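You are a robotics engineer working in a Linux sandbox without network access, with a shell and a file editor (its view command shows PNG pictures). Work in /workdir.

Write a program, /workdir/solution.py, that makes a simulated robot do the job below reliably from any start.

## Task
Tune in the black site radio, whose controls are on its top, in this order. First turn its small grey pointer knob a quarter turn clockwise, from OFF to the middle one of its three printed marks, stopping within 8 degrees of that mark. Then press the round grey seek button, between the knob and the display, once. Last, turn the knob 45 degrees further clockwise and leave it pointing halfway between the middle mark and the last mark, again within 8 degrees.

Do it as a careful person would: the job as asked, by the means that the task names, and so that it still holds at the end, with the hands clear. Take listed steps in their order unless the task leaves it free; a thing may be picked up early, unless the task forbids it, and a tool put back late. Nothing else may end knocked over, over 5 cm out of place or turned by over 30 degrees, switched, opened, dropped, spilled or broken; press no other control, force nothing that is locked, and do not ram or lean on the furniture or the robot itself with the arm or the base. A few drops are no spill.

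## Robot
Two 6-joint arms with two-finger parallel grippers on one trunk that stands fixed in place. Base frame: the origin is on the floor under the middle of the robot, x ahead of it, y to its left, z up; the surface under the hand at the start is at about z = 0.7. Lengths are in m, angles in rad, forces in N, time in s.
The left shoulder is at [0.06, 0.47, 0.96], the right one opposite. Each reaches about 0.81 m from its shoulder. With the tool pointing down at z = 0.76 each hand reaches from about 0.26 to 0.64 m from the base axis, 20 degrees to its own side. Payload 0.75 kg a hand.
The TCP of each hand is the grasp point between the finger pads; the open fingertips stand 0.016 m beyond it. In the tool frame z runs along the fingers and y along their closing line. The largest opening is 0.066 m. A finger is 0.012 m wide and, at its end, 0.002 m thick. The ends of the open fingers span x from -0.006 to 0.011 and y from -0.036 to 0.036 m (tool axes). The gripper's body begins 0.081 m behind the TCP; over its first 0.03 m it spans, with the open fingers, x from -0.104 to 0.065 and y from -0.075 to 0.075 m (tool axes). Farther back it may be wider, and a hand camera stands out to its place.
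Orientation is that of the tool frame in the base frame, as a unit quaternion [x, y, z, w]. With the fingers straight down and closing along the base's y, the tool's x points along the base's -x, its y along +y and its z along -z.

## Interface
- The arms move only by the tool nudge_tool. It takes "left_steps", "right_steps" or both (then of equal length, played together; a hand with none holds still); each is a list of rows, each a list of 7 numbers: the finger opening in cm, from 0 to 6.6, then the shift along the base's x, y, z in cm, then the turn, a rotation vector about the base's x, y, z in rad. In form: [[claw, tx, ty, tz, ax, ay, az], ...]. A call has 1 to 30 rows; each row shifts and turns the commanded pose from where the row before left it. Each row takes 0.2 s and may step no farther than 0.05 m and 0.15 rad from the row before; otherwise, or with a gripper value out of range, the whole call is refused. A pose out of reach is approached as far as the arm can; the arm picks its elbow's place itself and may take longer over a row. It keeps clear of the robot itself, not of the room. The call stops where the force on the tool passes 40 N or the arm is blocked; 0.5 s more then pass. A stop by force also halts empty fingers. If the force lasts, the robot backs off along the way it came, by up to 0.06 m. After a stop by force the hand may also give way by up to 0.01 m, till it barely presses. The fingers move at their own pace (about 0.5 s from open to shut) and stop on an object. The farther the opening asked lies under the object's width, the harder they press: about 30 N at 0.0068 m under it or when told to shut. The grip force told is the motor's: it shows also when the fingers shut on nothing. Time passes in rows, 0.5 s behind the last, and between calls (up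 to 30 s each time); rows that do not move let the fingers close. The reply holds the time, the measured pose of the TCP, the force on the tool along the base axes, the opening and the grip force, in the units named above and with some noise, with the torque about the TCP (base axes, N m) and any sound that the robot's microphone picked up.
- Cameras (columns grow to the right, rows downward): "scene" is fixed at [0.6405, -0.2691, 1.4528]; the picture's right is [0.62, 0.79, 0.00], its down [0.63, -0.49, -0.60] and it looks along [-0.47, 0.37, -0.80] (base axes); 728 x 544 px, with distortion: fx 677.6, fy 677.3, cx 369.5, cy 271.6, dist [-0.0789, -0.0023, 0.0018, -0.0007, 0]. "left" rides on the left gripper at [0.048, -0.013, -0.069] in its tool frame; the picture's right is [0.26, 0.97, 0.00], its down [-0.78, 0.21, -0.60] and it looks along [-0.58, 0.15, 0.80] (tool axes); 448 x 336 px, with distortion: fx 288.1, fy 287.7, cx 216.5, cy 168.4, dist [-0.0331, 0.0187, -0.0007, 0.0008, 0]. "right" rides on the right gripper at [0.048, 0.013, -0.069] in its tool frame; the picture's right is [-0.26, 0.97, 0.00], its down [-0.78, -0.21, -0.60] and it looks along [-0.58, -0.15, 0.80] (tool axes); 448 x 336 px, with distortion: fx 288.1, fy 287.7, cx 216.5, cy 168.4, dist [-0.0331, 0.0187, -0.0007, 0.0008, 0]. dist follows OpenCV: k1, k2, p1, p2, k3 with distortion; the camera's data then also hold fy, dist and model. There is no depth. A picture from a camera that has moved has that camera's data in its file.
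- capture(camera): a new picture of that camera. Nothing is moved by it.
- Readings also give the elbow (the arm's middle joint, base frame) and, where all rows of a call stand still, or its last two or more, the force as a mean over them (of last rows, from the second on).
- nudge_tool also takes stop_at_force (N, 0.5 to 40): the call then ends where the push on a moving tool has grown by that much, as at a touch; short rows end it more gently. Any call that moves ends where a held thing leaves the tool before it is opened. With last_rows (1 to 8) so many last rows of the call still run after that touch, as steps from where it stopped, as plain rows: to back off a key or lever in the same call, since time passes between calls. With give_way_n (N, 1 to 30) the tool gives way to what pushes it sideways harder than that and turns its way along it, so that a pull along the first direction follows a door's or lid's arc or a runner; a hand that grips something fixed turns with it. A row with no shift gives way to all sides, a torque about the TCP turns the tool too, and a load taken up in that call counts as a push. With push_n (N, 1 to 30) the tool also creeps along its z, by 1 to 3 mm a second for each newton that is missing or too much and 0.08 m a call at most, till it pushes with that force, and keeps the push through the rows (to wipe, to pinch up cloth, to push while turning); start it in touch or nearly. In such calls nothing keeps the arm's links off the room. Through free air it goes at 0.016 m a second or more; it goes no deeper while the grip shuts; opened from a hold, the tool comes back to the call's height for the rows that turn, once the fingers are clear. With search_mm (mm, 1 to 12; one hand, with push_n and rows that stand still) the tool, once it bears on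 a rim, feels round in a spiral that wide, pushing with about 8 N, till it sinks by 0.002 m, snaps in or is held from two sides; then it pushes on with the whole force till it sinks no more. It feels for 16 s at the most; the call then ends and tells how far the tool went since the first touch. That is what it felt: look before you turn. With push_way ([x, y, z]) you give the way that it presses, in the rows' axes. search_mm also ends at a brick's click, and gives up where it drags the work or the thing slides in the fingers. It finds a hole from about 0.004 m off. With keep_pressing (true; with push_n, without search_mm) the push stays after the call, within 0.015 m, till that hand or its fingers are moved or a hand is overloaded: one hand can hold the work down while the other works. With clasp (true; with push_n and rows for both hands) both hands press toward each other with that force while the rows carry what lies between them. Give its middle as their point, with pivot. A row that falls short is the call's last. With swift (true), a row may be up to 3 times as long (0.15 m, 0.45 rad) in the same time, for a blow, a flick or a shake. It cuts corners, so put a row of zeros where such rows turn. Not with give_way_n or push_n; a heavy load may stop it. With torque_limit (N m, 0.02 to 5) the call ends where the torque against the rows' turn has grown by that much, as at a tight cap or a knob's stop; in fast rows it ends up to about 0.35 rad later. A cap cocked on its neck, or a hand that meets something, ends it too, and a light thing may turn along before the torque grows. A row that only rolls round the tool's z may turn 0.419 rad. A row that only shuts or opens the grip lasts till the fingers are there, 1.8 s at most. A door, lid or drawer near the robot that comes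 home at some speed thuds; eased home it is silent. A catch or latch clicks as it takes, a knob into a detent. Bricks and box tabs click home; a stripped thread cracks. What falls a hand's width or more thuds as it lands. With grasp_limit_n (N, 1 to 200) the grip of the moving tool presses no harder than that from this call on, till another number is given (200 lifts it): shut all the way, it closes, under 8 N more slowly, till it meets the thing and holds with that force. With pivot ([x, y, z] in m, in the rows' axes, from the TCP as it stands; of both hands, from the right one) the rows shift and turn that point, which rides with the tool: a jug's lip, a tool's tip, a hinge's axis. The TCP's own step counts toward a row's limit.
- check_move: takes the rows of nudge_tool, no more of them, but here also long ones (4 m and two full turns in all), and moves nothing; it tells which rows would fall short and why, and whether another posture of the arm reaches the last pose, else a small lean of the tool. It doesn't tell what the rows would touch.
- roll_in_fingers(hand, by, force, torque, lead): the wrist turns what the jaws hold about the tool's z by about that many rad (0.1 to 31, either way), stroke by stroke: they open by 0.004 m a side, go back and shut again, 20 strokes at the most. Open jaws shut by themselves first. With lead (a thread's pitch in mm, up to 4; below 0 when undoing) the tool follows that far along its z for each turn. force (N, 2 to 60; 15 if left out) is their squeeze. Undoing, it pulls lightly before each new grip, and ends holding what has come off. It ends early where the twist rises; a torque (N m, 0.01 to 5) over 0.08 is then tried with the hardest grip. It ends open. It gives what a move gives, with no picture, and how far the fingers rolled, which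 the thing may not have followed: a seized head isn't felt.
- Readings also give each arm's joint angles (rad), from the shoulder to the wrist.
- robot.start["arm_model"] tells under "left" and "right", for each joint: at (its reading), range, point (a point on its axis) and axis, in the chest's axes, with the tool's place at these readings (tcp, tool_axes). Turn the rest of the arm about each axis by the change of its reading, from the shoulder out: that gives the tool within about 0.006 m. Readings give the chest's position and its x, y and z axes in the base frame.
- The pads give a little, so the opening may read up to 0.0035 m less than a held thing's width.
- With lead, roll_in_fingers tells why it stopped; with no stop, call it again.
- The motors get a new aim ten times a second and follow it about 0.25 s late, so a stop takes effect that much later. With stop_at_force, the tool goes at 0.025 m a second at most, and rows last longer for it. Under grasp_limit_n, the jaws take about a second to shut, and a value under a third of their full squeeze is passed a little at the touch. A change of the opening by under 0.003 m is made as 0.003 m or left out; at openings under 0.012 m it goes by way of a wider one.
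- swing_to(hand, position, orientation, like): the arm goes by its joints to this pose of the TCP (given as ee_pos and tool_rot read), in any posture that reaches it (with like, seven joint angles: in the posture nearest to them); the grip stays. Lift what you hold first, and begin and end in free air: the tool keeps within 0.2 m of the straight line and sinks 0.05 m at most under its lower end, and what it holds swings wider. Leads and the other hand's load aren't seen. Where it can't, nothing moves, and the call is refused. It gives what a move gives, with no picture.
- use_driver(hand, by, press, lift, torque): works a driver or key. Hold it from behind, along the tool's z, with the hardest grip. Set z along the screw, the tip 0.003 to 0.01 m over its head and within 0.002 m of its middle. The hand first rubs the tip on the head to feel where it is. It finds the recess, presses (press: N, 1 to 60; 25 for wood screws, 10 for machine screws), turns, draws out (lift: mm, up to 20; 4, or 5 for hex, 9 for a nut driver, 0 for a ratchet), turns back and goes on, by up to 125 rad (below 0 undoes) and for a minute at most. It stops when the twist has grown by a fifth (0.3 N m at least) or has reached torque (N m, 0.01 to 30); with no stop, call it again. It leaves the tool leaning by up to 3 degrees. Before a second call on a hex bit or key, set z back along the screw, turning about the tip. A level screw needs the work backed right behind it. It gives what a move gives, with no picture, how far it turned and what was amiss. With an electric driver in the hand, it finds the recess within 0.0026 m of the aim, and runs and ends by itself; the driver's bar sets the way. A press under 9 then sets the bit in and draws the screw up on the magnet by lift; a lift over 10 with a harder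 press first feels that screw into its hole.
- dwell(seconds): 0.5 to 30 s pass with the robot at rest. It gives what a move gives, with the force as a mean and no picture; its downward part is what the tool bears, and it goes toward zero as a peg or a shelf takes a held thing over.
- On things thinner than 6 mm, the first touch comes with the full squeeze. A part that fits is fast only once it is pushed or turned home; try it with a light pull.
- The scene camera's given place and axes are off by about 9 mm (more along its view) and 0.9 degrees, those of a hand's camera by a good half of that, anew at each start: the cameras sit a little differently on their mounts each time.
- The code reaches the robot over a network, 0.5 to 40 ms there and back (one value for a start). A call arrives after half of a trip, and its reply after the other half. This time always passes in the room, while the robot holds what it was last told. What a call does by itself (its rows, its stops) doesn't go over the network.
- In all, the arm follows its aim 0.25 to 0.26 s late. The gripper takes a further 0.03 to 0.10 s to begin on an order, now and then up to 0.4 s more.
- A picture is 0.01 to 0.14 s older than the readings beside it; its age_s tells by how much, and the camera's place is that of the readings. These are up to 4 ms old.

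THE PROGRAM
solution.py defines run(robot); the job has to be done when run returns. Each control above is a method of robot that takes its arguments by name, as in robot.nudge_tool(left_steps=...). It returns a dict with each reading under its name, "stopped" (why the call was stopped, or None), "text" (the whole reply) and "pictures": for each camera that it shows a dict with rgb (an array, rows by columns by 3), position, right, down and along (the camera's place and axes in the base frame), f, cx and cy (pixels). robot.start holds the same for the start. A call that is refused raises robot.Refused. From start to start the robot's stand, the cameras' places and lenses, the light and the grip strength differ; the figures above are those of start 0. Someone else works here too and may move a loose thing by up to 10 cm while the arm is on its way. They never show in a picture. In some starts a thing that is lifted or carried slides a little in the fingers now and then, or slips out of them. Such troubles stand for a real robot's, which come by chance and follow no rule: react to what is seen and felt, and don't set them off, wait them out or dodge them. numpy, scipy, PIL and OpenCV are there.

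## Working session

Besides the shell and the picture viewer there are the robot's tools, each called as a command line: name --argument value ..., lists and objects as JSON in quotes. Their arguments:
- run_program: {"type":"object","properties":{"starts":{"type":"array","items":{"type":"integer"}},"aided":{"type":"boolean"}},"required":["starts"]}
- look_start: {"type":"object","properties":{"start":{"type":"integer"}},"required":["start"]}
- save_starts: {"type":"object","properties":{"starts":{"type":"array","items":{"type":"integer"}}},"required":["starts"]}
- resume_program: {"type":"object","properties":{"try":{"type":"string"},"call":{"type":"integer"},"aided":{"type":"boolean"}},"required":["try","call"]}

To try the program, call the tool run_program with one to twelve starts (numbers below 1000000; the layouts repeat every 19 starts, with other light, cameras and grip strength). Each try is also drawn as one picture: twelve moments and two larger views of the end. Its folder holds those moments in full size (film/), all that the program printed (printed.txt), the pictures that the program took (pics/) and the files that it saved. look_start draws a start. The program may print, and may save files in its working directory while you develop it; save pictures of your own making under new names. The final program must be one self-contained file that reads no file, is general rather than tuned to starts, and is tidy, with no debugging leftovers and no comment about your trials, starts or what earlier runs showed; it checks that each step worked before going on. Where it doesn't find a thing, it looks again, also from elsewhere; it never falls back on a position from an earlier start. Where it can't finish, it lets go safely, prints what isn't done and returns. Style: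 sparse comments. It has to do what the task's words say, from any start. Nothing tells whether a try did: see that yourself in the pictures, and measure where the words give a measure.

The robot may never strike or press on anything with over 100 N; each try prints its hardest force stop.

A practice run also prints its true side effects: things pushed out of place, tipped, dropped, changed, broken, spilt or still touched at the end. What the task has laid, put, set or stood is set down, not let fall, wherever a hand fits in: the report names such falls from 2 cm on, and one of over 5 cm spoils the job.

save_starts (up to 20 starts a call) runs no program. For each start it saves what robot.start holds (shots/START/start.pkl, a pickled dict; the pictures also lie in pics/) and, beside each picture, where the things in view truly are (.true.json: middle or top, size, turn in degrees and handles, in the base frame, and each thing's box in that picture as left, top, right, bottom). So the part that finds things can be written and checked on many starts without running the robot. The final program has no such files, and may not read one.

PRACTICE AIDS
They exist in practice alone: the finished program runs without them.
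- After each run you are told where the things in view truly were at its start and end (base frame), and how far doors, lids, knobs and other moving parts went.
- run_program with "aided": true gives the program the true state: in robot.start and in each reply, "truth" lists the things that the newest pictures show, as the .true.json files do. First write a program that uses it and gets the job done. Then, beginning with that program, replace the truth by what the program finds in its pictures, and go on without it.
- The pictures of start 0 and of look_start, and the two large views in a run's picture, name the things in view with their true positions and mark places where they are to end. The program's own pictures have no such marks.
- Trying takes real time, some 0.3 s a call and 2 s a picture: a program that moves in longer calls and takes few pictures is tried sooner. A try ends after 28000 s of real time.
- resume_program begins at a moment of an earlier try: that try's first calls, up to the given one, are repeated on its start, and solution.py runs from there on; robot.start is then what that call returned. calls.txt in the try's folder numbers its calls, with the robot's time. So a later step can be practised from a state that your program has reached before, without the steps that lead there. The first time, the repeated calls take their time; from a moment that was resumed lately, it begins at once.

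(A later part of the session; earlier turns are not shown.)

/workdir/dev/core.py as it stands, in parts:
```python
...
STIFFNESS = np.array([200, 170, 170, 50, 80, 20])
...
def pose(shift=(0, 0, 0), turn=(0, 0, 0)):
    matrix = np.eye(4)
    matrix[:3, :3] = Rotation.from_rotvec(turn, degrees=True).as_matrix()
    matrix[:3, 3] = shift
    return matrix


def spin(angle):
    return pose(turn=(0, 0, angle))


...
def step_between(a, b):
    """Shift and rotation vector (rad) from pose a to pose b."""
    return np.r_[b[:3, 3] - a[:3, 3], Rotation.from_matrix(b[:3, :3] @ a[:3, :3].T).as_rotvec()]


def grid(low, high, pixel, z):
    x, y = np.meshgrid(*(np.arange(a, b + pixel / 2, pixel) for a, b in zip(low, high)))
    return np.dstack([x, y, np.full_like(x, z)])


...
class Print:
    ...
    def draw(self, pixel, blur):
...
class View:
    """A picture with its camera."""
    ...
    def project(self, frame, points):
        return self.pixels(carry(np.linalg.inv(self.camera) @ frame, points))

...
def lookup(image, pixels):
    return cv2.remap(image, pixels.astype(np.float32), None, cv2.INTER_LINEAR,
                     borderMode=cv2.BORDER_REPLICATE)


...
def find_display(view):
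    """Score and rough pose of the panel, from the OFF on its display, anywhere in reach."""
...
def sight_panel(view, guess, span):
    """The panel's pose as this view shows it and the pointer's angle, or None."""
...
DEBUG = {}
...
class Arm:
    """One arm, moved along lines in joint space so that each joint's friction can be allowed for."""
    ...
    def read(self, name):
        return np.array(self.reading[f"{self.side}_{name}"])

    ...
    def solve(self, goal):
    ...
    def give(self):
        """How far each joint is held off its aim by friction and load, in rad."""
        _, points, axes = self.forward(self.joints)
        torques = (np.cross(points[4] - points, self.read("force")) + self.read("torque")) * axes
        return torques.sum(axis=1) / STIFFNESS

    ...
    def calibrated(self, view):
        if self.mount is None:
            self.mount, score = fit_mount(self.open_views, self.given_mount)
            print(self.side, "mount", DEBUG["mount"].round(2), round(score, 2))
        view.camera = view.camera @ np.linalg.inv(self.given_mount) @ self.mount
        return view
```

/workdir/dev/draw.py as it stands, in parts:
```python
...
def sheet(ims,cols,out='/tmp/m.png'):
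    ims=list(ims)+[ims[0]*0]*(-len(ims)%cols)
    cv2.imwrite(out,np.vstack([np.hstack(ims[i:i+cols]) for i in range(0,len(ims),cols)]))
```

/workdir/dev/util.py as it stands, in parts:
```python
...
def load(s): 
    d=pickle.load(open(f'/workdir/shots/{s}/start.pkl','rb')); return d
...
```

View /tmp/a.png

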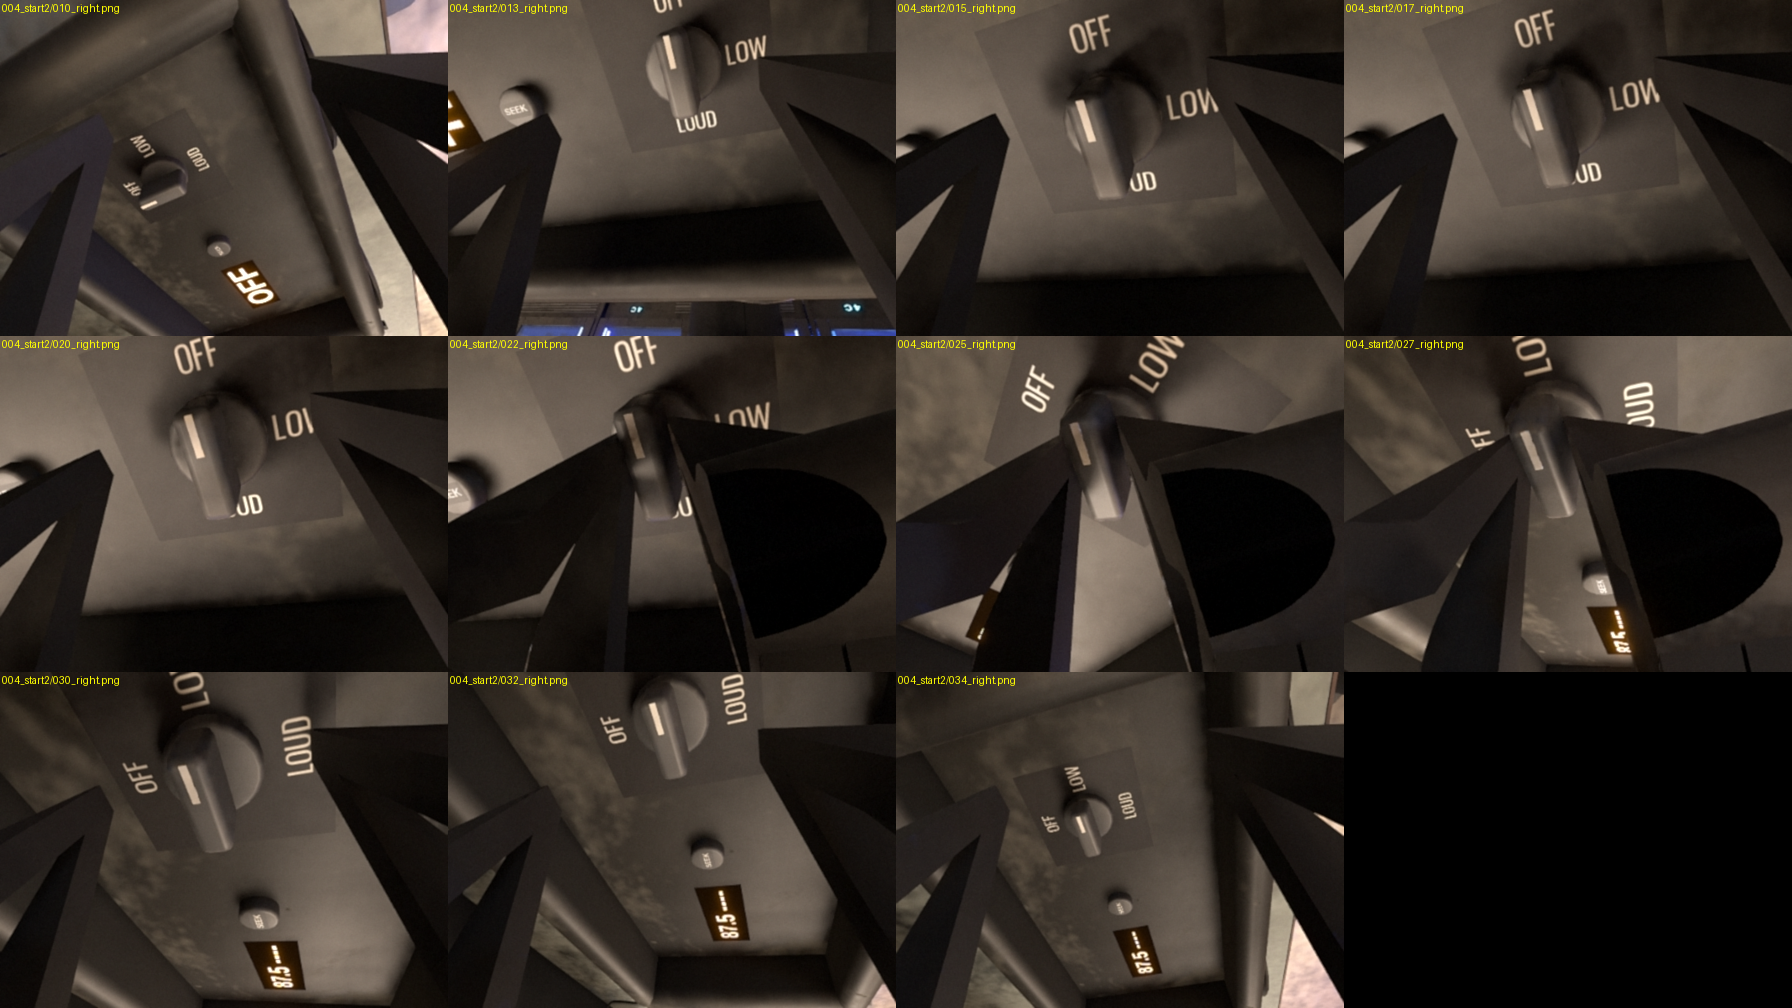

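View /tmp/b.png

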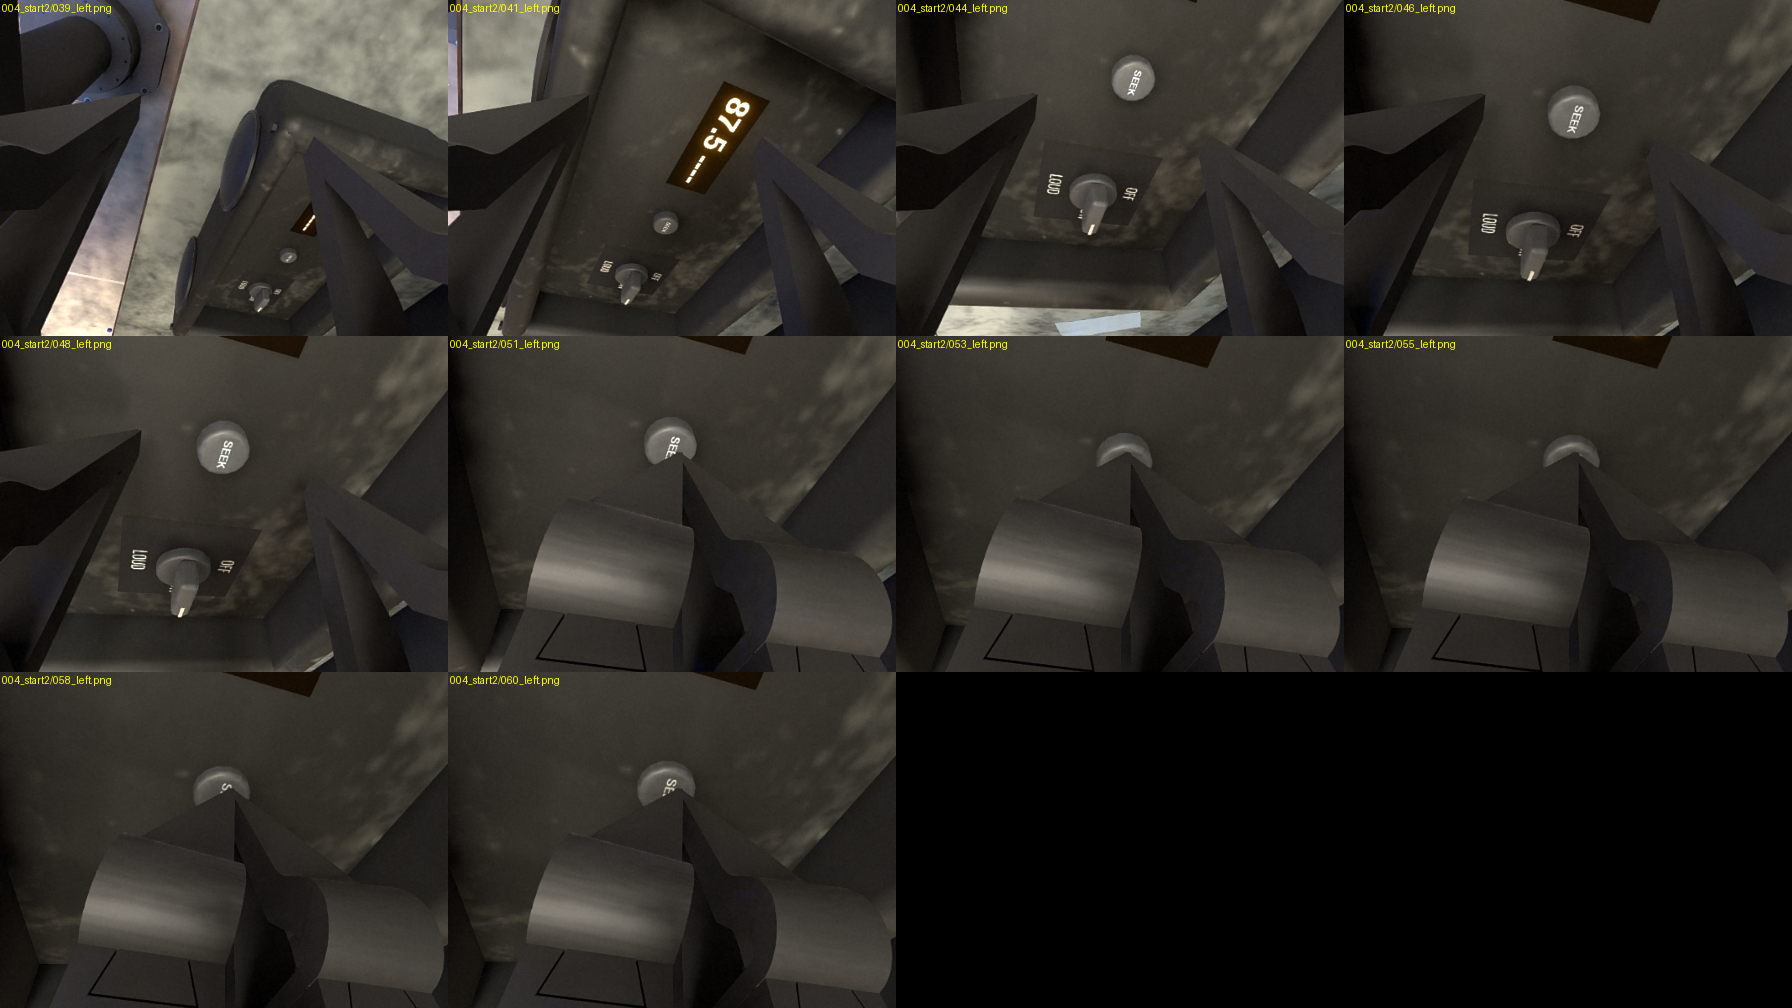

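```bash
cd /workdir/dev; cat pm.py; cat t3.py; cat > t4.py <<'E'
import pickle,numpy as np,core,draw,cv2,types
from core import *
np.set_printoptions(suppress=True,linewidth=200)
log,moves=pickle.load(open('../runs/004_start2/log.pkl','rb'))
for i,(n,kw,r) in enumerate(log):
    if n=='capture': print(i,kw,[ (t['name'],t.get('now')) for t in r.get('truth',[])])
print(log[8][2]['truth'])
print(log[44][2]['text'])
print(log[44][2].keys())
E
python t4.py
```

```text
import sys; sys.path.insert(0,'dev')
from util import *
from scipy.optimize import least_squares
np.set_printoptions(linewidth=200,suppress=True,precision=2)
FONT={'O':[[(.3,0),(.7,0),(1,.17),(1,.83),(.7,1),(.3,1),(0,.83),(0,.17),(.3,0)]],
'F':[[(0,0),(0,1),(1,1)],[(0,.52),(.8,.52)]],'L':[[(0,1),(0,0),(1,0)]],
'W':[[(0,1),(.24,0),(.5,1),(.76,0),(1,1)]],'U':[[(0,1),(0,.17),(.3,0),(.7,0),(1,.17),(1,1)]],
'D':[[(0,0),(0,1),(.65,1),(1,.83),(1,.17),(.65,0),(0,0)]],
'S':[[(0,.15),(.5,0),(1,.25),(0,.75),(.5,1),(1,.85)]],'E':[[(1,0),(0,0),(0,1),(1,1)],[(0,.5),(.9,.5)]],
'K':[[(0,0),(0,1)],[(1,1),(.1,.5),(1,0)]],'I':[[(0,0),(0,1)]]}
def dist(U,segs):
    a=segs[:,0];d=segs[:,1]-a
    t=(((U[:,None]-a)*d).sum(-1)/(d*d).sum(-1)).clip(0,1)
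    return np.linalg.norm(U[:,None]-a-t[...,None]*d,axis=-1).min(1)
def lseg(ch,u0,u1,v0,v1):
    return np.array([[(u0+a[0]*(u1-u0),v0+a[1]*(v1-v0)),(u0+b[0]*(u1-u0),v0+b[1]*(v1-v0))] for l in FONT[ch] for a,b in zip(l,l[1:])])
WORDS=[('OFF',[-6,-2.3,-.2,2.4,4.1,6.6,24.4,31.8]),('LOW',[20.6,23.2,25,28.8,30.6,36.8,-3.7,3.7]),('LOUD',[-9.2,-6.7,-4.9,-1.2,.6,4.1,6.3,9.7,-31.8,-24.4]),('SEEK',[-96.4,-94,-93,-90.7,-89.6,-87.3,-86.2,-83.8,-1.7,1.7]),('I',[0,0,4.5,14.5])]
L=pickle.load(open('runs/003_start2/log.pkl','rb'))
P=[(t,list(r['pictures'].values())[0]) for t,r,rows in L if rows is None]
P=[(t,p) for t,p in P if t in 'd e f k m p q j'.split()]
RP=np.array([[0,1,0],[-1,0,0],[0,0,1.]]);TP=np.array([.5,-.04,.77])
def px(p,x,X):
    Xb=(Rot.from_rotvec(np.radians(x[3:6])).apply(X)+x[:3])@RP.T/1000+TP
    return fproj(p,(Xb-p['position'])@cam_R(p))
def rect(p,x,z,ur,vr,res):
    a,b=np.meshgrid(np.arange(*ur,res),np.arange(vr[1],vr[0],-res))
    return cv2.remap(p['rgb'],px(p,x,np.c_[a.ravel(),b.ravel(),np.full(a.size,z)]).reshape(*a.shape,2).astype(np.float32),None,cv2.INTER_CUBIC)
if __name__=='__main__':
    ims=[cv2.resize(p['rgb'][...,::-1],None,fx=1,fy=1) for t,p in P]
    print([t for t,p in P])
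    man={'d':{'LOW':(1177-896,19),'LOUD':(1148-896,72),'SEEK':(1026-896,71),'I':(1130-896,24)},
     'e':{'OFF':(1570-1344,8),'LOW':(1633-1344,41),'LOUD':(1598-1344,102),'SEEK':(1456-1344,102),'I':(1574-1344,51)},
     'f':{'OFF':(202,14),'LOW':(282,54),'LOUD':(242,125),'I':(205,70)},
     'j':{'OFF':(190,22),'LOUD':(286,73),'SEEK':(179,169),'I':(214,57)},
     'k':{'OFF':(622-448,41),'SEEK':(715-448,159),'I':(651-448,55)},
     'm':{'OFF':(1083-896,70),'LOUD':(1178-896,37),'SEEK':(1165-896,167),'I':(1110-896,83)},
     'p':{'OFF':(209,150),'LOUD':(141,138),'SEEK':(212,42),'I':(191,172)},
     'q':{'OFF':(652-448,165),'LOUD':(573-448,158),'SEEK':(651-448,51),'I':(628-448,197)}}
    C={'OFF':(0,28.5,0),'LOW':(28.5,0,0),'LOUD':(0,-28.5,0),'SEEK':(-90,0,10),'I':(0,9.5,24)}
    X=[]
    for t,p in P:
        m=man[t];r=least_squares(lambda x:np.r_[(px(p,x,np.array([C[k] for k in m],float))-np.array(list(m.values()))).ravel(),x/[15,15,15,4,4,4]],np.zeros(6))
        X.append(r.x);print(t,r.x,np.abs(r.fun[:-6]).max())
    X=np.array(X)
    def r0(v):
        c=dict(C);c['SEEK']=(-90,0,v[0]);c['I']=(0,v[2],v[1]);c['OFF']=(0,v[3],0);c['LOW']=(v[4],0,0);c['LOUD']=(0,-v[3],0)
        X=v[5:].reshape(-1,6)
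        return np.concatenate([(px(p,x,np.array([c[k] for k in man[t]],float))-np.array(list(man[t].values()))).ravel() for (t,p),x in zip(P,X)]+[(X/[15,15,15,4,4,4]).ravel()])
    r=least_squares(r0,np.r_[10,24,9.5,28.5,28.5,X.ravel()]);print(r.x[:5],np.abs(r.fun).max());X=r.x[5:].reshape(-1,6);hs=r.x[:2]
    g0=np.concatenate([w[1] for w in WORDS]+[hs]);g=g0.copy()
    def unpack(g):
        o=[];i=0
        for (w,v),z in zip(WORDS,(0,0,0,g[-2],g[-1])):
            b=g[i:i+len(v)];i+=len(v)
            S=[lseg(c,b[2*k],b[2*k+1] if c!='I' else b[0],b[-2],b[-1]) for k,c in enumerate(w)]
            o+=[(np.concatenate(S),z,w)] if w in('SEEK','I') else [(s,z,w) for s in S]
        return o
    for blur in(.8,.6,.5,.4,.4):
        grids=[]
        for s,z,w in unpack(g):
            lo=s.reshape(-1,2).min(0);hi=s.reshape(-1,2).max(0);mg={'I':(3,2),'SEEK':(1.8,2)}.get(w,(1.1,2))
            a,b=np.meshgrid(np.arange(lo[0]-mg[0],hi[0]+mg[0],.35),np.arange(lo[1]-mg[1],hi[1]+mg[1],.35));grids.append(np.c_[a.ravel(),b.ravel()])
        G=[cv2.GaussianBlur(p['rgb'].astype(np.float32).mean(2),(0,0),max(.4,(blur-.3)*2)) for t,p in P]
        from scipy.ndimage import map_coordinates
        def nz(v): v=v-v.mean();return v/(np.linalg.norm(v)+1e-6)
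        def temps(g): return [(nz(np.exp(-.5*(dist(U,s)/np.hypot(blur,{'I':.9,'SEEK':.2}.get(w,.35)))**2)),z) for U,(s,z,w) in zip(grids,unpack(g))]
        def samp(i,x,U,z):
            uv=px(P[i][1],x,np.c_[U,np.full(len(U),z)]);return nz(map_coordinates(G[i],uv.T[::-1],order=1,mode='nearest')),(uv>0).all()
        T=temps(g);sc=np.array([[ (lambda s:s[0]@t*s[1])(samp(i,X[i],U,z)) for U,(t,z) in zip(grids,T)] for i in range(len(P))])
        use=sc>(.2 if blur>.7 else .6)
        def res(v):
            g=v[:len(g0)];X=v[len(g0):].reshape(-1,6);T=temps(g);o=[]
            for i in range(len(P)):
                for j,(U,(t,z)) in enumerate(zip(grids,T)):
                    if use[i,j]: o.append((samp(i,X[i],U,z)[0]-t)/.12)
            b=g[:8];c=g[8:16];d=g[16:26];e=g[26:36]
            gauge=[g[36],(e[0]+e[7])/2+90,(e[8]+e[9])/2,(b[6]+b[7]+d[8]+d[9])/4,(c[6]+c[7])/2]
            return np.concatenate(o+[(X/[15,15,15,4,4,4]).ravel(),(g-g0)/1.,np.array(gauge)/.1])
        r=least_squares(res,np.r_[g,X.ravel()],max_nfev=8,diff_step=None,x_scale=1)
        g=r.x[:len(g0)];X=r.x[len(g0):].reshape(-1,6);print(blur,g)
    print(sc);print(X);pickle.dump((g,X),open('dev/pm.pkl','wb'))
    ims=[rect(p,x,0,(-220,50),(-45,45),.33)[...,::-1] for (t,p),x in zip(P,X)]
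    cv2.imwrite('/tmp/m.png',np.vstack([np.hstack(ims[i:i+2]) for i in range(0,8,2)]))
import sys,time; sys.path.insert(0,'dev')
from util import load,truth,pickle
from core import *
np.set_printoptions(linewidth=200,suppress=True,precision=2)
G,X=pickle.load(open('dev/fing.pkl','rb'))
class Rb: pass
for s in range(19):
    r=Rb();r.start=load(s)
    for i,h in enumerate(('right','left')):
        a=Arm(r,h);t=time.time();m,sc=fit_mount(a.open_views,a.given_mount)
        print(s,h[0],DEBUG['mount'],f'{sc:.2f}',(DEBUG['mount']-X[2*s+i])[:3],f'{time.time()-t:.1f}',end=' | ' if i==0 else '\n')
print(a.solve(a.leaning(pose((0.32,0.27,0.95),(0,0,90)),TIPS)),a.solve(a.leaning(pose((0.32,0.27,0.95),(0,0,0)),TIPS)))
2 {'camera': 'left'} [('radio volume knob', 0.0), ('radio seek button', -0.0), ('site radio', None), ('tool battery', None), ('battery charger', None)]
4 {'camera': 'right'} [('radio volume knob', 0.0), ('radio seek button', -0.0), ('site radio', None), ('tool battery', None), ('battery charger', None)]
6 {'camera': 'right'} [('radio volume knob', 0.0), ('radio seek button', -0.0), ('site radio', None), ('tool battery', None), ('battery charger', None)]
8 {'camera': 'right'} [('radio volume knob', 0.0), ('radio seek button', -0.0), ('site radio', None), ('tool battery', None), ('battery charger', None)]
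10 {'camera': 'right'} [('radio volume knob', 0.0), ('radio seek button', -0.0), ('site radio', None), ('tool battery', None), ('battery charger', None)]
12 {'camera': 'right'} [('radio volume knob', 0.0), ('radio seek button', -0.0), ('site radio', None), ('tool battery', None), ('battery charger', None)]
14 {'camera': 'right'} [('radio volume knob', 0.0), ('radio seek button', -0.0), ('site radio', None), ('tool battery', None), ('battery charger', None)]
16 {'camera': 'right'} [('radio volume knob', 0.0), ('radio seek button', -0.0), ('site radio', None), ('tool battery', None), ('battery charger', None)]
18 {'camera': 'right'} [('radio volume knob', 1.3), ('radio seek button', -0.0), ('site radio', None), ('tool battery', None), ('battery charger', None)]
20 {'camera': 'right'} [('radio volume knob', 46.6), ('radio seek button', -0.0), ('site radio', None), ('tool battery', None), ('battery charger', None)]
22 {'camera': 'right'} [('radio volume knob', 90.2), ('radio seek button', -0.0), ('site radio', None), ('tool battery', None), ('battery charger', None)]
24 {'camera': 'right'} [('radio volume knob', 90.2), ('radio seek button', -0.0), ('site radio', None), ('tool battery', None), ('battery charger', None)]
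26 {'camera': 'right'} [('radio volume knob', 90.2), ('radio seek button', -0.0), ('site radio', None), ('tool battery', None), ('battery charger', None)]
28 {'camera': 'right'} [('radio volume knob', 90.2), ('radio seek button', -0.0), ('site radio', None), ('tool battery', None), ('battery charger', None)]
31 {'camera': 'left'} [('radio volume knob', 90.2), ('radio seek button', -0.0), ('site radio', None)]
33 {'camera': 'left'} [('radio volume knob', 90.2), ('radio seek button', -0.0), ('site radio', None)]
35 {'camera': 'left'} [('radio volume knob', 90.2), ('radio seek button', -0.0), ('site radio', None)]
37 {'camera': 'left'} [('radio volume knob', 90.2), ('radio seek button', -0.0), ('site radio', None)]
39 {'camera': 'left'} [('radio volume knob', 90.2), ('radio seek button', -0.0), ('site radio', None)]
41 {'camera': 'left'} [('radio volume knob', 90.2), ('radio seek button', -0.0), ('site radio', None)]
43 {'camera': 'left'} [('radio volume knob', 90.2), ('radio seek button', 0.0006), ('site radio', None)]
45 {'camera': 'left'} [('radio volume knob', 90.1), ('radio seek button', 0.0029), ('site radio', None)]
47 {'camera': 'left'} [('radio volume knob', 90.1), ('radio seek button', 0.004), ('site radio', None)]
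49 {'camera': 'left'} [('radio volume knob', 90.1), ('radio seek button', 0.004), ('site radio', None)]
[{'name': 'radio volume knob', 'centre': [0.5, -0.04, 0.782], 'handles': [[0.5, -0.04, 0.789]], 'moves': 'turns', 'axis': [0.0, 0.0, -1.0], 'pivot': [0.5, -0.04, 0.77], 'now': 0.0, 'shut_open': [0.0, 180.0]}, {'name': 'radio seek button', 'centre': [0.5, 0.05, 0.775], 'handles': [[0.5, 0.05, 0.779]], 'moves': 'slides', 'axis': [0.0, 0.0, -1.0], 'now': -0.0, 'shut_open': [0.0, 0.004]}, {'name': 'site radio', 'centre': [0.5, 0.05, 0.759], 'size': [0.4, 0.22, 0.118], 'yaw': -90.0, 'tilt': 0, 'foot_top_z': [0.7, 0.818]}, {'name': 'tool battery', 'centre': [0.452, 0.615, 0.773], 'size': [0.074, 0.112, 0.05], 'yaw': -155.0, 'tilt': 0, 'foot_top_z': [0.748, 0.798]}, {'name': 'battery charger', 'centre': [0.45, 0.62, 0.728], 'size': [0.116, 0.15, 0.056], 'yaw': -155.0, 'tilt': 0, 'foot_top_z': [0.7, 0.756]}]
time: 79.9
left_ee_pos: [0.4969, 0.0506, 0.7922]
left_tool_rot: [0.727, 0.681, 0.008, 0.082]
left_force: [-12.2, 11.4, 4.6]
left_mean force: [-12.39, 10.78, 5.49]
left_torque: [0.38, 0.2, 0.02]
left_width: 0.0
left_finger_force: 25.1
left_joint angles: [0.768, 1.0, 0.0, 0.848, -0.009, 1.129, -0.866]
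left_elbow: [0.2651, 0.2718, 1.0718]
right_ee_pos: [0.3303, -0.2461, 0.9443]
right_tool_rot: [-0.705, 0.709, -0.002, 0.007]
right_force: [4.0, 4.3, -2.4]
right_mean force: [4.19, 4.08, -2.23]
right_torque: [-0.09, 0.02, 0.01]
right_width: 0.066
right_finger_force: 0.1
right_joint angles: [0.693, 0.037, 0.0, 1.922, -0.003, 1.169, -0.871]
right_elbow: [0.114, -0.4251, 1.2581]
left joints allow a turn about the tool's z of: [2.094, -3.84]
chest position: [0.0, -0.0001, 0.9602]
chest axes: [[1.0, 0.0, 0.0], [0.0, 1.0, 0.0], [0.0, 0.0, 1.0]]
heard: click
dict_keys(['stopped', 'text', 'time', 'left_ee_pos', 'left_tool_rot', 'left_force', 'left_mean force', 'left_torque', 'left_width', 'left_finger_force', 'left_joint angles', 'left_elbow', 'right_ee_pos', 'right_tool_rot', 'right_force', 'right_mean force', 'right_torque', 'right_width', 'right_finger_force', 'right_joint angles', 'right_elbow', "left joints allow a turn about the tool's z of", 'chest position', 'chest axes', 'heard', 'truth', 'pictures'])
```

```bash
cd /workdir/dev; cat > t5.py <<'E'
import pickle,numpy as np,core,draw,cv2,types
from core import *
np.set_printoptions(suppress=True,linewidth=200,precision=2)
log,moves=pickle.load(open('../runs/004_start2/log.pkl','rb'))
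class Rb: start=log[0][2]
A={s:Arm(Rb,s) for s in('right','left')}
score, panel = max((find_display(View(p)) for p in Rb.start["pictures"].values()), key=lambda f: f[0])
spans={8:.1,10:.04,28:.04,33:.06,35:.04}
D=[];ims=[]
for i,(n,kw,r) in enumerate(log):
    if n!='capture' or i>40: continue
    a=A[kw['camera']];v=View(r['pictures'][a.side])
    if a.mount is None: a.open_views.append(v)
    if i in(2,4,6,31): continue
    v=a.calibrated(v);s=sight_panel(v,panel,spans.get(i,.012));panel=s.panel
    t=r['truth'][0]['now'];print(i,t,s.angle,DEBUG['pointer'].score,DEBUG['x'][6])
    D.append((v,panel,t))
    # rectified knob top at z=28
    g=grid((-.012,-.02),(.012,.02),.0001,.028)[::-1]
    im=lookup(v.picture['rgb'],v.project(panel@spin(-t),g))[...,::-1].copy()
    im=(255*(im/255.)**.7).astype(np.uint8)
    cv2.line(im,(120,0),(120,400),(0,0,255),1);
    for y in(4.4,13.6,0): cv2.line(im,(80,int(200-y*10)),(160,int(200-y*10)),(0,255,0),1)
    cv2.putText(im,str(i),(2,14),0,.5,(0,255,255),1)
    ims.append(im)
draw.sheet(ims,8)
pickle.dump(D,open('D4.pkl','wb'))
E
python t5.py
```

```text
right mount [-9.02  0.91  0.15 -0.1  -0.11  0.12] 0.83
8 0.0 3.1057343581974504 0.8604366 3.1057343581974504
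10 0.0 -0.4081609652050966 0.7528013 -0.4081609652050966
12 0.0 1.388233326470357 0.70144826 1.388233326470357
14 0.0 None 0.6835237 -2.0
16 0.0 None 0.63299274 -2.0
18 1.3 None 0.44467473 -2.0
20 46.6 48.61193556475849 0.686586 48.61193556475849
22 90.2 None 0.7725572 90.0
24 90.2 91.4090175000351 0.8348484 91.4090175000351
26 90.2 92.29421385183979 0.8101843 92.29421385183979
28 90.2 90.80300839891632 0.85804933 90.80300839891632
left mount [  6.27  -5.85 -12.69   0.05  -0.02   0.01] 0.84
33 90.2 90.79266262525573 0.83995736 90.79266262525573
35 90.2 90.4538033358415 0.7879264 90.4538033358415
37 90.2 90.59391194108066 0.74771243 90.59391194108066
39 90.2 90.49462269837129 0.73031 90.49462269837129
```

View /tmp/m.png

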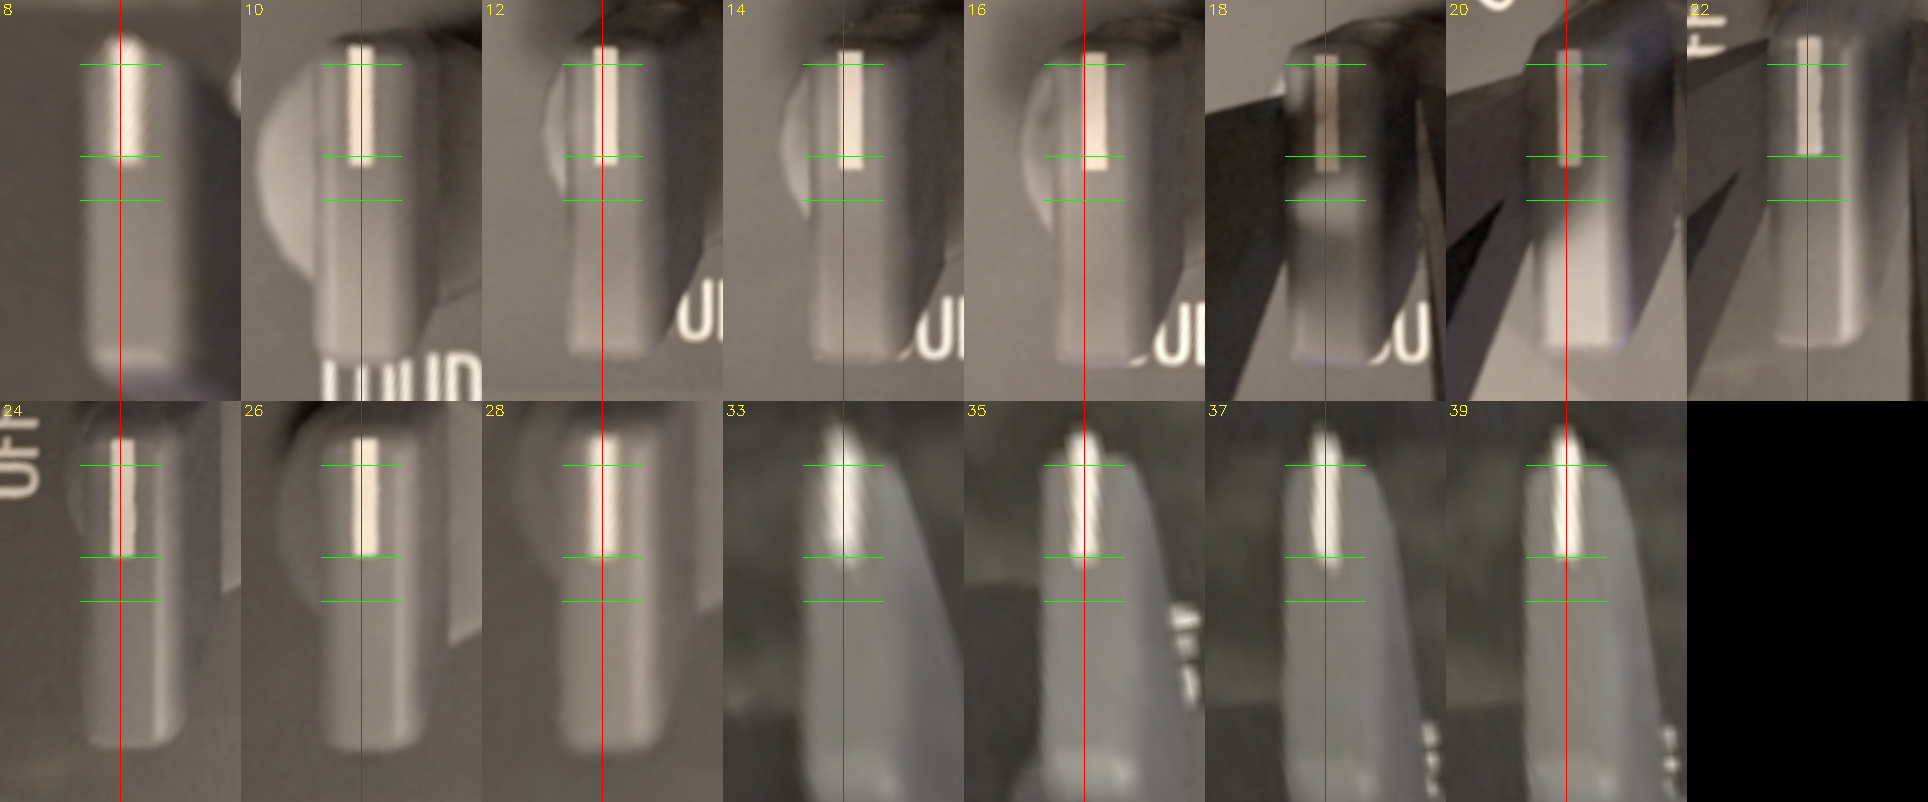

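```bash
cd /workdir/dev; cat > t6.py <<'E'
import pickle,numpy as np,sys
from core import *
np.set_printoptions(suppress=True,linewidth=220,precision=1)
log,moves=pickle.load(open(sys.argv[1]+'/log.pkl','rb'))
for s,q0,t0,g,q,t in moves:
    print(s[0],'travel',(g-q0)*1e3,'err',(q-g)*1e3,'give',t/STIFFNESS*1e3)
class Rb: start=log[0][2]
A={s:Arm(Rb,s) for s in('right','left')}
print(A['left'].hand_length,A['left'].limits)
cmd={s:A[s].tool for s in A}
for n,kw,r in log:
    if n!='nudge_tool': continue
    s='left' if 'left_steps' in kw else 'right';a=A[s];a.reading=r
    for row in kw[s+'_steps']:
        T=pose(turn=np.degrees(row[4:]))@cmd[s];T[:3,3]=cmd[s][:3,3]+np.array(row[1:4])/100;cmd[s]=T
    try: print(s[0],'tracked',(a.joints-a.solve(cmd[s]))*1e3,'give',a.give()*1e3)
    except Trouble as e: print(e)
E
python t6.py ../runs/004_start2
```

```text
l travel [-267.1 -386.6  686.7    0.  -313.7 -264.5] err [ 0.1 -6.4 -0.7 -0.   4.7  2.5] give [  0.   13.9 -10.4   1.7   4.8   3.5]
r travel [ -42.9 -302.9  586.    -0.1 -293.7  -40.1] err [-6.1  0.9  0.   2.1  5.7 -8.9] give [ 0.3 20.4 -8.2 -2.3  4.4 -1.9]
r travel [   19.1    -1.5     0.7    -2.1    -5.9 -1549. ] err [-2.1 -0.5  1.3  0.1 -8.1 -2. ] give [-0.2 12.8 -4.3 -0.4  3.3  2. ]
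r travel [  22.8  567.4 -695.    -0.1  134.9  127.4] err [ 0.2  6.6 -0.   2.1 -0.9 -5.4] give [ -1.  -12.2  10.5  -2.   -4.8  -4. ]
r travel [   35.8   229.4  -314.    -67.9  -161.1 -1705.4] err [  2.2  -0.4  21.   -6.1 -19.9   5.4] give [ -2.7 -12.3   6.2   0.2   5.4   2. ]
r travel [-20.7  77.9 -21.7  19.2 -50.5 -22.1] err [-1.3  2.1  7.7  1.8 -9.5 -8.9] give [ -0.3 -15.    5.5  -2.    4.   -1.5]
r travel [ 11.7  -1.2  -9.1 -22.9  23.6  26.9] err [-3.7  1.2 -7.9 -3.1  9.4  0.1] give [-2.9  4.1  8.5  2.  -4.8  2. ]
r travel [  5.3  -0.5   6.4  -1.2 -11.    1.5] err [ 1.7  2.5 -1.4 -1.8  1.   7.5] give [ 0.2  4.3 -5.8  1.8  4.6  0.6]
r travel [  0.    0.    0.    0.    0.  785.4] err [  4.   -1.    4.  -14.   -2.   15.6] give [-1.3  4.5 -0.2  0.1  6.2 -2. ]
r travel [  0.    0.    0.    0.    0.  767.9] err [ 0.   1.  -5.   0.  13.   5.1] give [ 3.7 -4.4  6.9  1.8 -3.8 -0.1]
r travel [  0.  -77.8  -5.1  16.8  66.9  -2.2] err [ -2.   16.8 -19.9  -6.8  19.1   2.2] give [-0.7 23.9 10.7 -2.2 -4.7 -4.9]
r travel [ -42.  -127.1   98.3   17.   223.9  -61.7] err [-2.   2.1  8.7  6.  -0.9 -6.3] give [ 2.8 25.3 -5.1 -2.  -1.7  3.4]
r travel [ -72.3 -756.6 1002.3   60.9 -238.4   11.6] err [  3.3 -10.4 -11.3  -2.9  13.4   9.4] give [ 1.4 20.4 -6.5 -2.2  3.7 -2.1]
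l travel [   -3.9    65.8    37.      0.   -100.4 -1577.1] err [-6.1  9.2  1.   3.  -0.6 -3.9] give [ 1.4 -9.6 -3.5  1.  -0.9  2.5]
l travel [  21.   494.2 -501.5  -18.8  -59.2  116.8] err [ 1.  10.8  2.5  1.8 -8.8 -1.8] give [ -2.9 -11.6  12.2   1.9   2.5   2.6]
l travel [ 118.7  381.8 -643.8   11.9  145.7  -37.6] err [ 0.3  9.2  6.8 -6.9  4.3  7.6] give [ -1.9 -10.    5.5  -2.3   5.6  -2. ]
l travel [-10.7  49.2  -0.4  -0.4 -70.  -18.4] err [ -1.3  11.8  -4.6   6.4  12.  -10.6] give [  3.5 -14.    7.4  -2.    4.4  -0.8]
l travel [ 0.5 -9.5 -0.  -5.5 -6.5 10.4] err [ 1.5  7.5  3.  -8.5 -5.5  3.6] give [-1.4 23.4  6.7  2.  -1.5 -0. ]
l travel [ -1.4  25.5  -8.8   6.8 -10.4  -2.5] err [ -0.6  -4.5  13.8   1.2 -10.6  -3.5] give [ -0.2 -15.7   3.4  -2.2   5.5  -1.6]
l travel [  0.5  11.9 -11.2  -1.3   0.6   3.5] err [-0.5 -8.9  9.2  1.3 -5.6 -3.5] give [  0.7 -16.    2.7  -2.5   5.1  -0.3]
l travel [ 0.4 18.1 -6.7 -1.3 -6.1  3.6] err [ -0.4   0.9 -24.3  -1.7  15.1   7.4] give [ -0.9 -37.9  -2.8   0.8  -3.3   1.9]
l travel [  0.3  11.9  26.5   1.6 -30.1  -7.4] err [ -0.3 -23.9  -0.5  -3.6  -6.9   5.4] give [  0.3 -45.7 -30.    0.2   8.7   5.7]
l travel [  1.3 -96.8   0.4   3.8 101.5  -5.4] err [  -1.3   96.8   -0.4   -3.8 -101.5    5.4] give [  0.3 -45.7 -30.    0.2   8.7   5.7]
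0.1997193530963807 [[-3.1  3.1]
 [-1.8  1.2]
 [ 0.   3.1]
 [-3.1  3.1]
 [-1.8  2.2]
 [-3.1  3.1]]
l tracked [-0.2  7.1 -9.1  7.6 13.9  0.2] give [  0.   13.9 -10.4   1.7   4.8   3.5]
r tracked [-3.1 13.6 -6.7  5.  13.1 -6.7] give [ 0.3 20.4 -8.2 -2.3  4.4 -1.9]
r tracked [-15.1  19.4 -20.8  23.4  35.7 -17.2] give [-0.2 12.8 -4.3 -0.4  3.3  2. ]
r tracked [-12.6  -5.2  -4.7  23.9  20.6 -19.2] give [ -1.  -12.2  10.5  -2.   -4.8  -4. ]
r tracked [ -2.7  17.9 -47.1   0.5  71.7   4.4] give [ -2.7 -12.3   6.2   0.2   5.4   2. ]
r tracked [  1.4  11.5 -33.9  -1.5  60.8  -1.8] give [ -0.3 -15.    5.5  -2.    4.   -1.5]
r tracked [ -4.6  39.1 -41.    1.1  62.4  -4.9] give [-2.9  4.1  8.5  2.  -4.8  2. ]
r tracked [ -2.5  40.7 -57.4  -1.1  72.   -1.4] give [ 0.2  4.3 -5.8  1.8  4.6  0.6]
r tracked [ -2.5  38.7 -49.4  -1.1  70.   -6.4] give [-3.  -5.6  6.2 -0.4 -3.6  1.7]
r tracked [ -5.9  33.2 -31.7  21.8  49.7 -23.1] give [-1.3  4.5 -0.2  0.1  6.2 -2. ]
r tracked [ -7.9  14.1  -3.4  30.9  21.8 -24.6] give [ 3.7 -4.4  6.9  1.8 -3.8 -0.1]
r tracked [ -7.9  14.1  -3.4  30.9  15.8 -24.6] give [-2.6  2.1 -4.4  2.1  4.9  3.2]
r tracked [ -7.4  48.6 -11.7  18.7  26.  -20.8] give [-0.7 23.9 10.7 -2.2 -4.7 -4.9]
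r tracked [ -6.1  45.9 -20.3  20.3  23.9 -13.8] give [ 2.8 25.3 -5.1 -2.  -1.7  3.4]
r tracked [ -8.6  24.2 -23.6  18.9  36.9 -21.3] give [ 1.4 20.4 -6.5 -2.2  3.7 -2.1]
l tracked [-11.7  -4.5 -21.2  23.7  40.1 -19.2] give [ 1.4 -9.6 -3.5  1.  -0.9  2.5]
l tracked [-11.   -4.4  -0.8  29.5  30.1 -25.9] give [ -2.9 -11.6  12.2   1.9   2.5   2.6]
l tracked [ -9.5   7.1 -12.5  16.9  33.8 -12.4] give [ -1.9 -10.    5.5  -2.3   5.6  -2. ]
l tracked [ -6.2   8.8 -18.9  26.7  44.5 -19.4] give [  3.5 -14.    7.4  -2.    4.4  -0.8]
l tracked [ -8.9  49.3 -23.6  23.5  39.2 -18.7] give [-1.4 23.4  6.7  2.  -1.5 -0. ]
l tracked [ -8.9  44.3 -19.6  23.5  35.2 -18.7] give [-2.4 19.9  8.9  1.  -2.6 -0.8]
l tracked [ -5.4   0.2  -4.6  21.1  31.7 -18.7] give [ -0.2 -15.7   3.4  -2.2   5.5  -1.6]
l tracked [ -6.3 -11.7   9.9  26.   19.1 -23.4] give [  0.7 -16.    2.7  -2.5   5.1  -0.3]
l tracked [ -8.  -14.   -7.3  28.3  33.1 -18.7] give [ -0.9 -37.9  -2.8   0.8  -3.3   1.9]
l tracked [ -7.7 -19.1 -13.8  22.7  34.7 -13.2] give [  0.3 -45.7 -30.    0.2   8.7   5.7]
```

```bash
cd /workdir/dev; cat > t7.py <<'E'
import pickle,numpy as np,sys
from core import *
np.set_printoptions(suppress=True,linewidth=220,precision=4)
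log,moves=pickle.load(open(sys.argv[1]+'/log.pkl','rb'))
class Rb: start=log[0][2]
print(Rb.start['arm_model']['right'])
A={s:Arm(Rb,s) for s in('right','left')}
for a in A.values():
    print(a.axes[5],a.home_tool[:3,2],np.cross(a.home_tool[:3,3]-a.points[5],a.axes[5]))
np.set_printoptions(precision=1)
for n,kw,r in log:
    if n!='nudge_tool': continue
    s='left' if 'left_steps' in kw else 'right';a=A[s];a.reading=r
    T=pose(a.read('ee_pos'),Rotation.from_quat(a.read('tool_rot')).as_rotvec(degrees=True))
    print(s[0],step_between(a.tool,T)*1e3,(a.solve(a.tool)-a.joints)*1e3)
E
python t7.py ../runs/004_start2
```

```text
{'at': [0.78295, 0.41888, 0.0, 1.26397, -0.00052, 1.47044, 0.78086], 'range': [[-3.05433, 3.05433], [-1.81514, 1.22173], [0.0, 0.0], [0.03491, 3.10669], [-3.05433, 3.05433], [-1.8326, 2.19911], [-3.05433, 3.05433]], 'point': [[0.06, -0.47, -0.048], [0.06, -0.47, 0.0], [0.06, -0.47, 0.0], [0.1851, -0.3455, 0.2498], [0.326, -0.2054, 0.2274], [0.3964, -0.1353, 0.2162], [0.3956, -0.1362, 0.1115]], 'axis': [[0.0, 0.0, 1.0], [-0.7054, 0.7089, 0.0], [0.0, 0.0, 0.0], [-0.7054, 0.7089, 0.0], [0.7044, 0.7009, -0.1119], [-0.7054, 0.7088, -0.0005], [-0.008, -0.0086, -0.9999]], 'slides': [False, False, False, False, False, False, False], 'tcp': [0.3949, -0.137, 0.0165], 'tool_axes': [[-1.0, -0.0012, 0.0072], [-0.0013, 1.0, -0.0086], [-0.0072, -0.0086, -0.9999]]}
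[-0.008  -0.0086 -0.9999] [-0.0072 -0.0086 -0.9999] [-0.      0.0001 -0.    ]
[ 0.0088 -0.0115  0.9999] [-0.008   0.0115 -0.9999] [-0.0001 -0.      0.    ]
l [-0.3 -0.1 -0.3 -1.1  0.1  1.6] [ 0.2  0.3 -0.3 -0.5  0.2  0.3]
r [ 0.3 -0.1 -0.3 -0.4 -0.   2.1] [ 0.2  0.1 -0.2 -0.6  0.2  0.4]
r [ 0.2  0.  -0.7  0.3  1.9  0.1] [-0.2  0.1 -0.1  0.6  0.3 -0.5]
r [ 0.2 -0.1 -0.6 -1.6  1.4  0.6] [-0.1  0.  -0.1  0.5  0.2 -0.3]
r [-0.6  0.7 -0.4  1.3  0.2  1.2] [-0.2  0.8 -1.7  0.7  2.3 -0.5]
r [ 0.5  0.4 -0.4  0.1  0.9 -2.1] [-0.2  0.8 -1.7  0.7  2.3 -0.5]
r [-0.2  0.9 -0.3 -0.9 -1.8  2.3] [-0.2  0.8 -1.7  0.7  2.3 -0.5]
r [-0.3  0.5  0.3 -0.8 -0.9  2.7] [-0.2  0.8 -1.7  0.7  2.3 -0.6]
r [-0.4  0.1 -0.9  0.6  0.8 -0.4] [-0.2  0.8 -1.7  0.7  2.3 -0.6]
r [-0.1  0.2 -0.1 -2.4  0.5 -0.6] [-0.2  0.4 -0.9  1.   1.3 -0.7]
r [-0.3  0.7  0.1  0.8 -0.8  1.7] [-0.1  0.1 -0.2  0.7  0.4 -0.5]
r [-0.3  0.4 -0.3 -0.7  0.5  1.3] [-0.1  0.1 -0.2  0.7  0.4 -0.5]
r [-0.1  1.   0.2  0.3 -1.2  1.1] [-0.1  0.1 -0.2  0.7  0.4 -0.4]
r [ 0.2  0.4  0.5  3.2 -0.5  2. ] [-0.2  0.1 -0.2  0.6  0.4 -0.3]
r [ 0.2 -0.  -0.6 -2.2  0.5  2.1] [-0.2  0.1 -0.1  0.7  0.3 -0.5]
l [ 0.   0.1 -0.1 -1.8 -0.1 -0.6] [-0.4 -0.1  0.1  0.7  0.3 -0.7]
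l [ 0.3 -0.2  0.3 -0.5 -0.8 -1.1] [-0.3 -0.1  0.2  0.7  0.2 -0.6]
l [ 0.  -0.3  0.2 -0.8  0.4 -0.5] [-0.2 -0.1  0.3  0.7  0.1 -0.4]
l [ 0.7  0.   0.5 -1.8 -1.4  0.9] [-0.2 -0.1  0.3  0.7  0.1 -0.5]
l [ 0.6  0.3 -0.2 -0.4  0.6  0.5] [-0.2 -0.1  0.3  0.7  0.1 -0.5]
l [ 0.1  0.4  0.3  0.1 -1.6 -0.8] [-0.2 -0.1  0.3  0.7  0.1 -0.5]
l [ 0.5  0.3  0.6  0.4 -0.1  0.7] [-0.2 -0.1  0.3  0.7  0.1 -0.5]
l [ 0.   0.6 -0.8  0.3  0.1  0.7] [-0.2 -0.1  0.3  0.7  0.1 -0.5]
l [ 0.4  0.4 -0.2  1.   0.9  0.7] [-0.2 -0.1  0.3  0.7  0.1 -0.5]
l [ 0.2  0.2 -0.4 -0.6  0.7  0.7] [-0.2 -0.1  0.3  0.7  0.1 -0.6]
```

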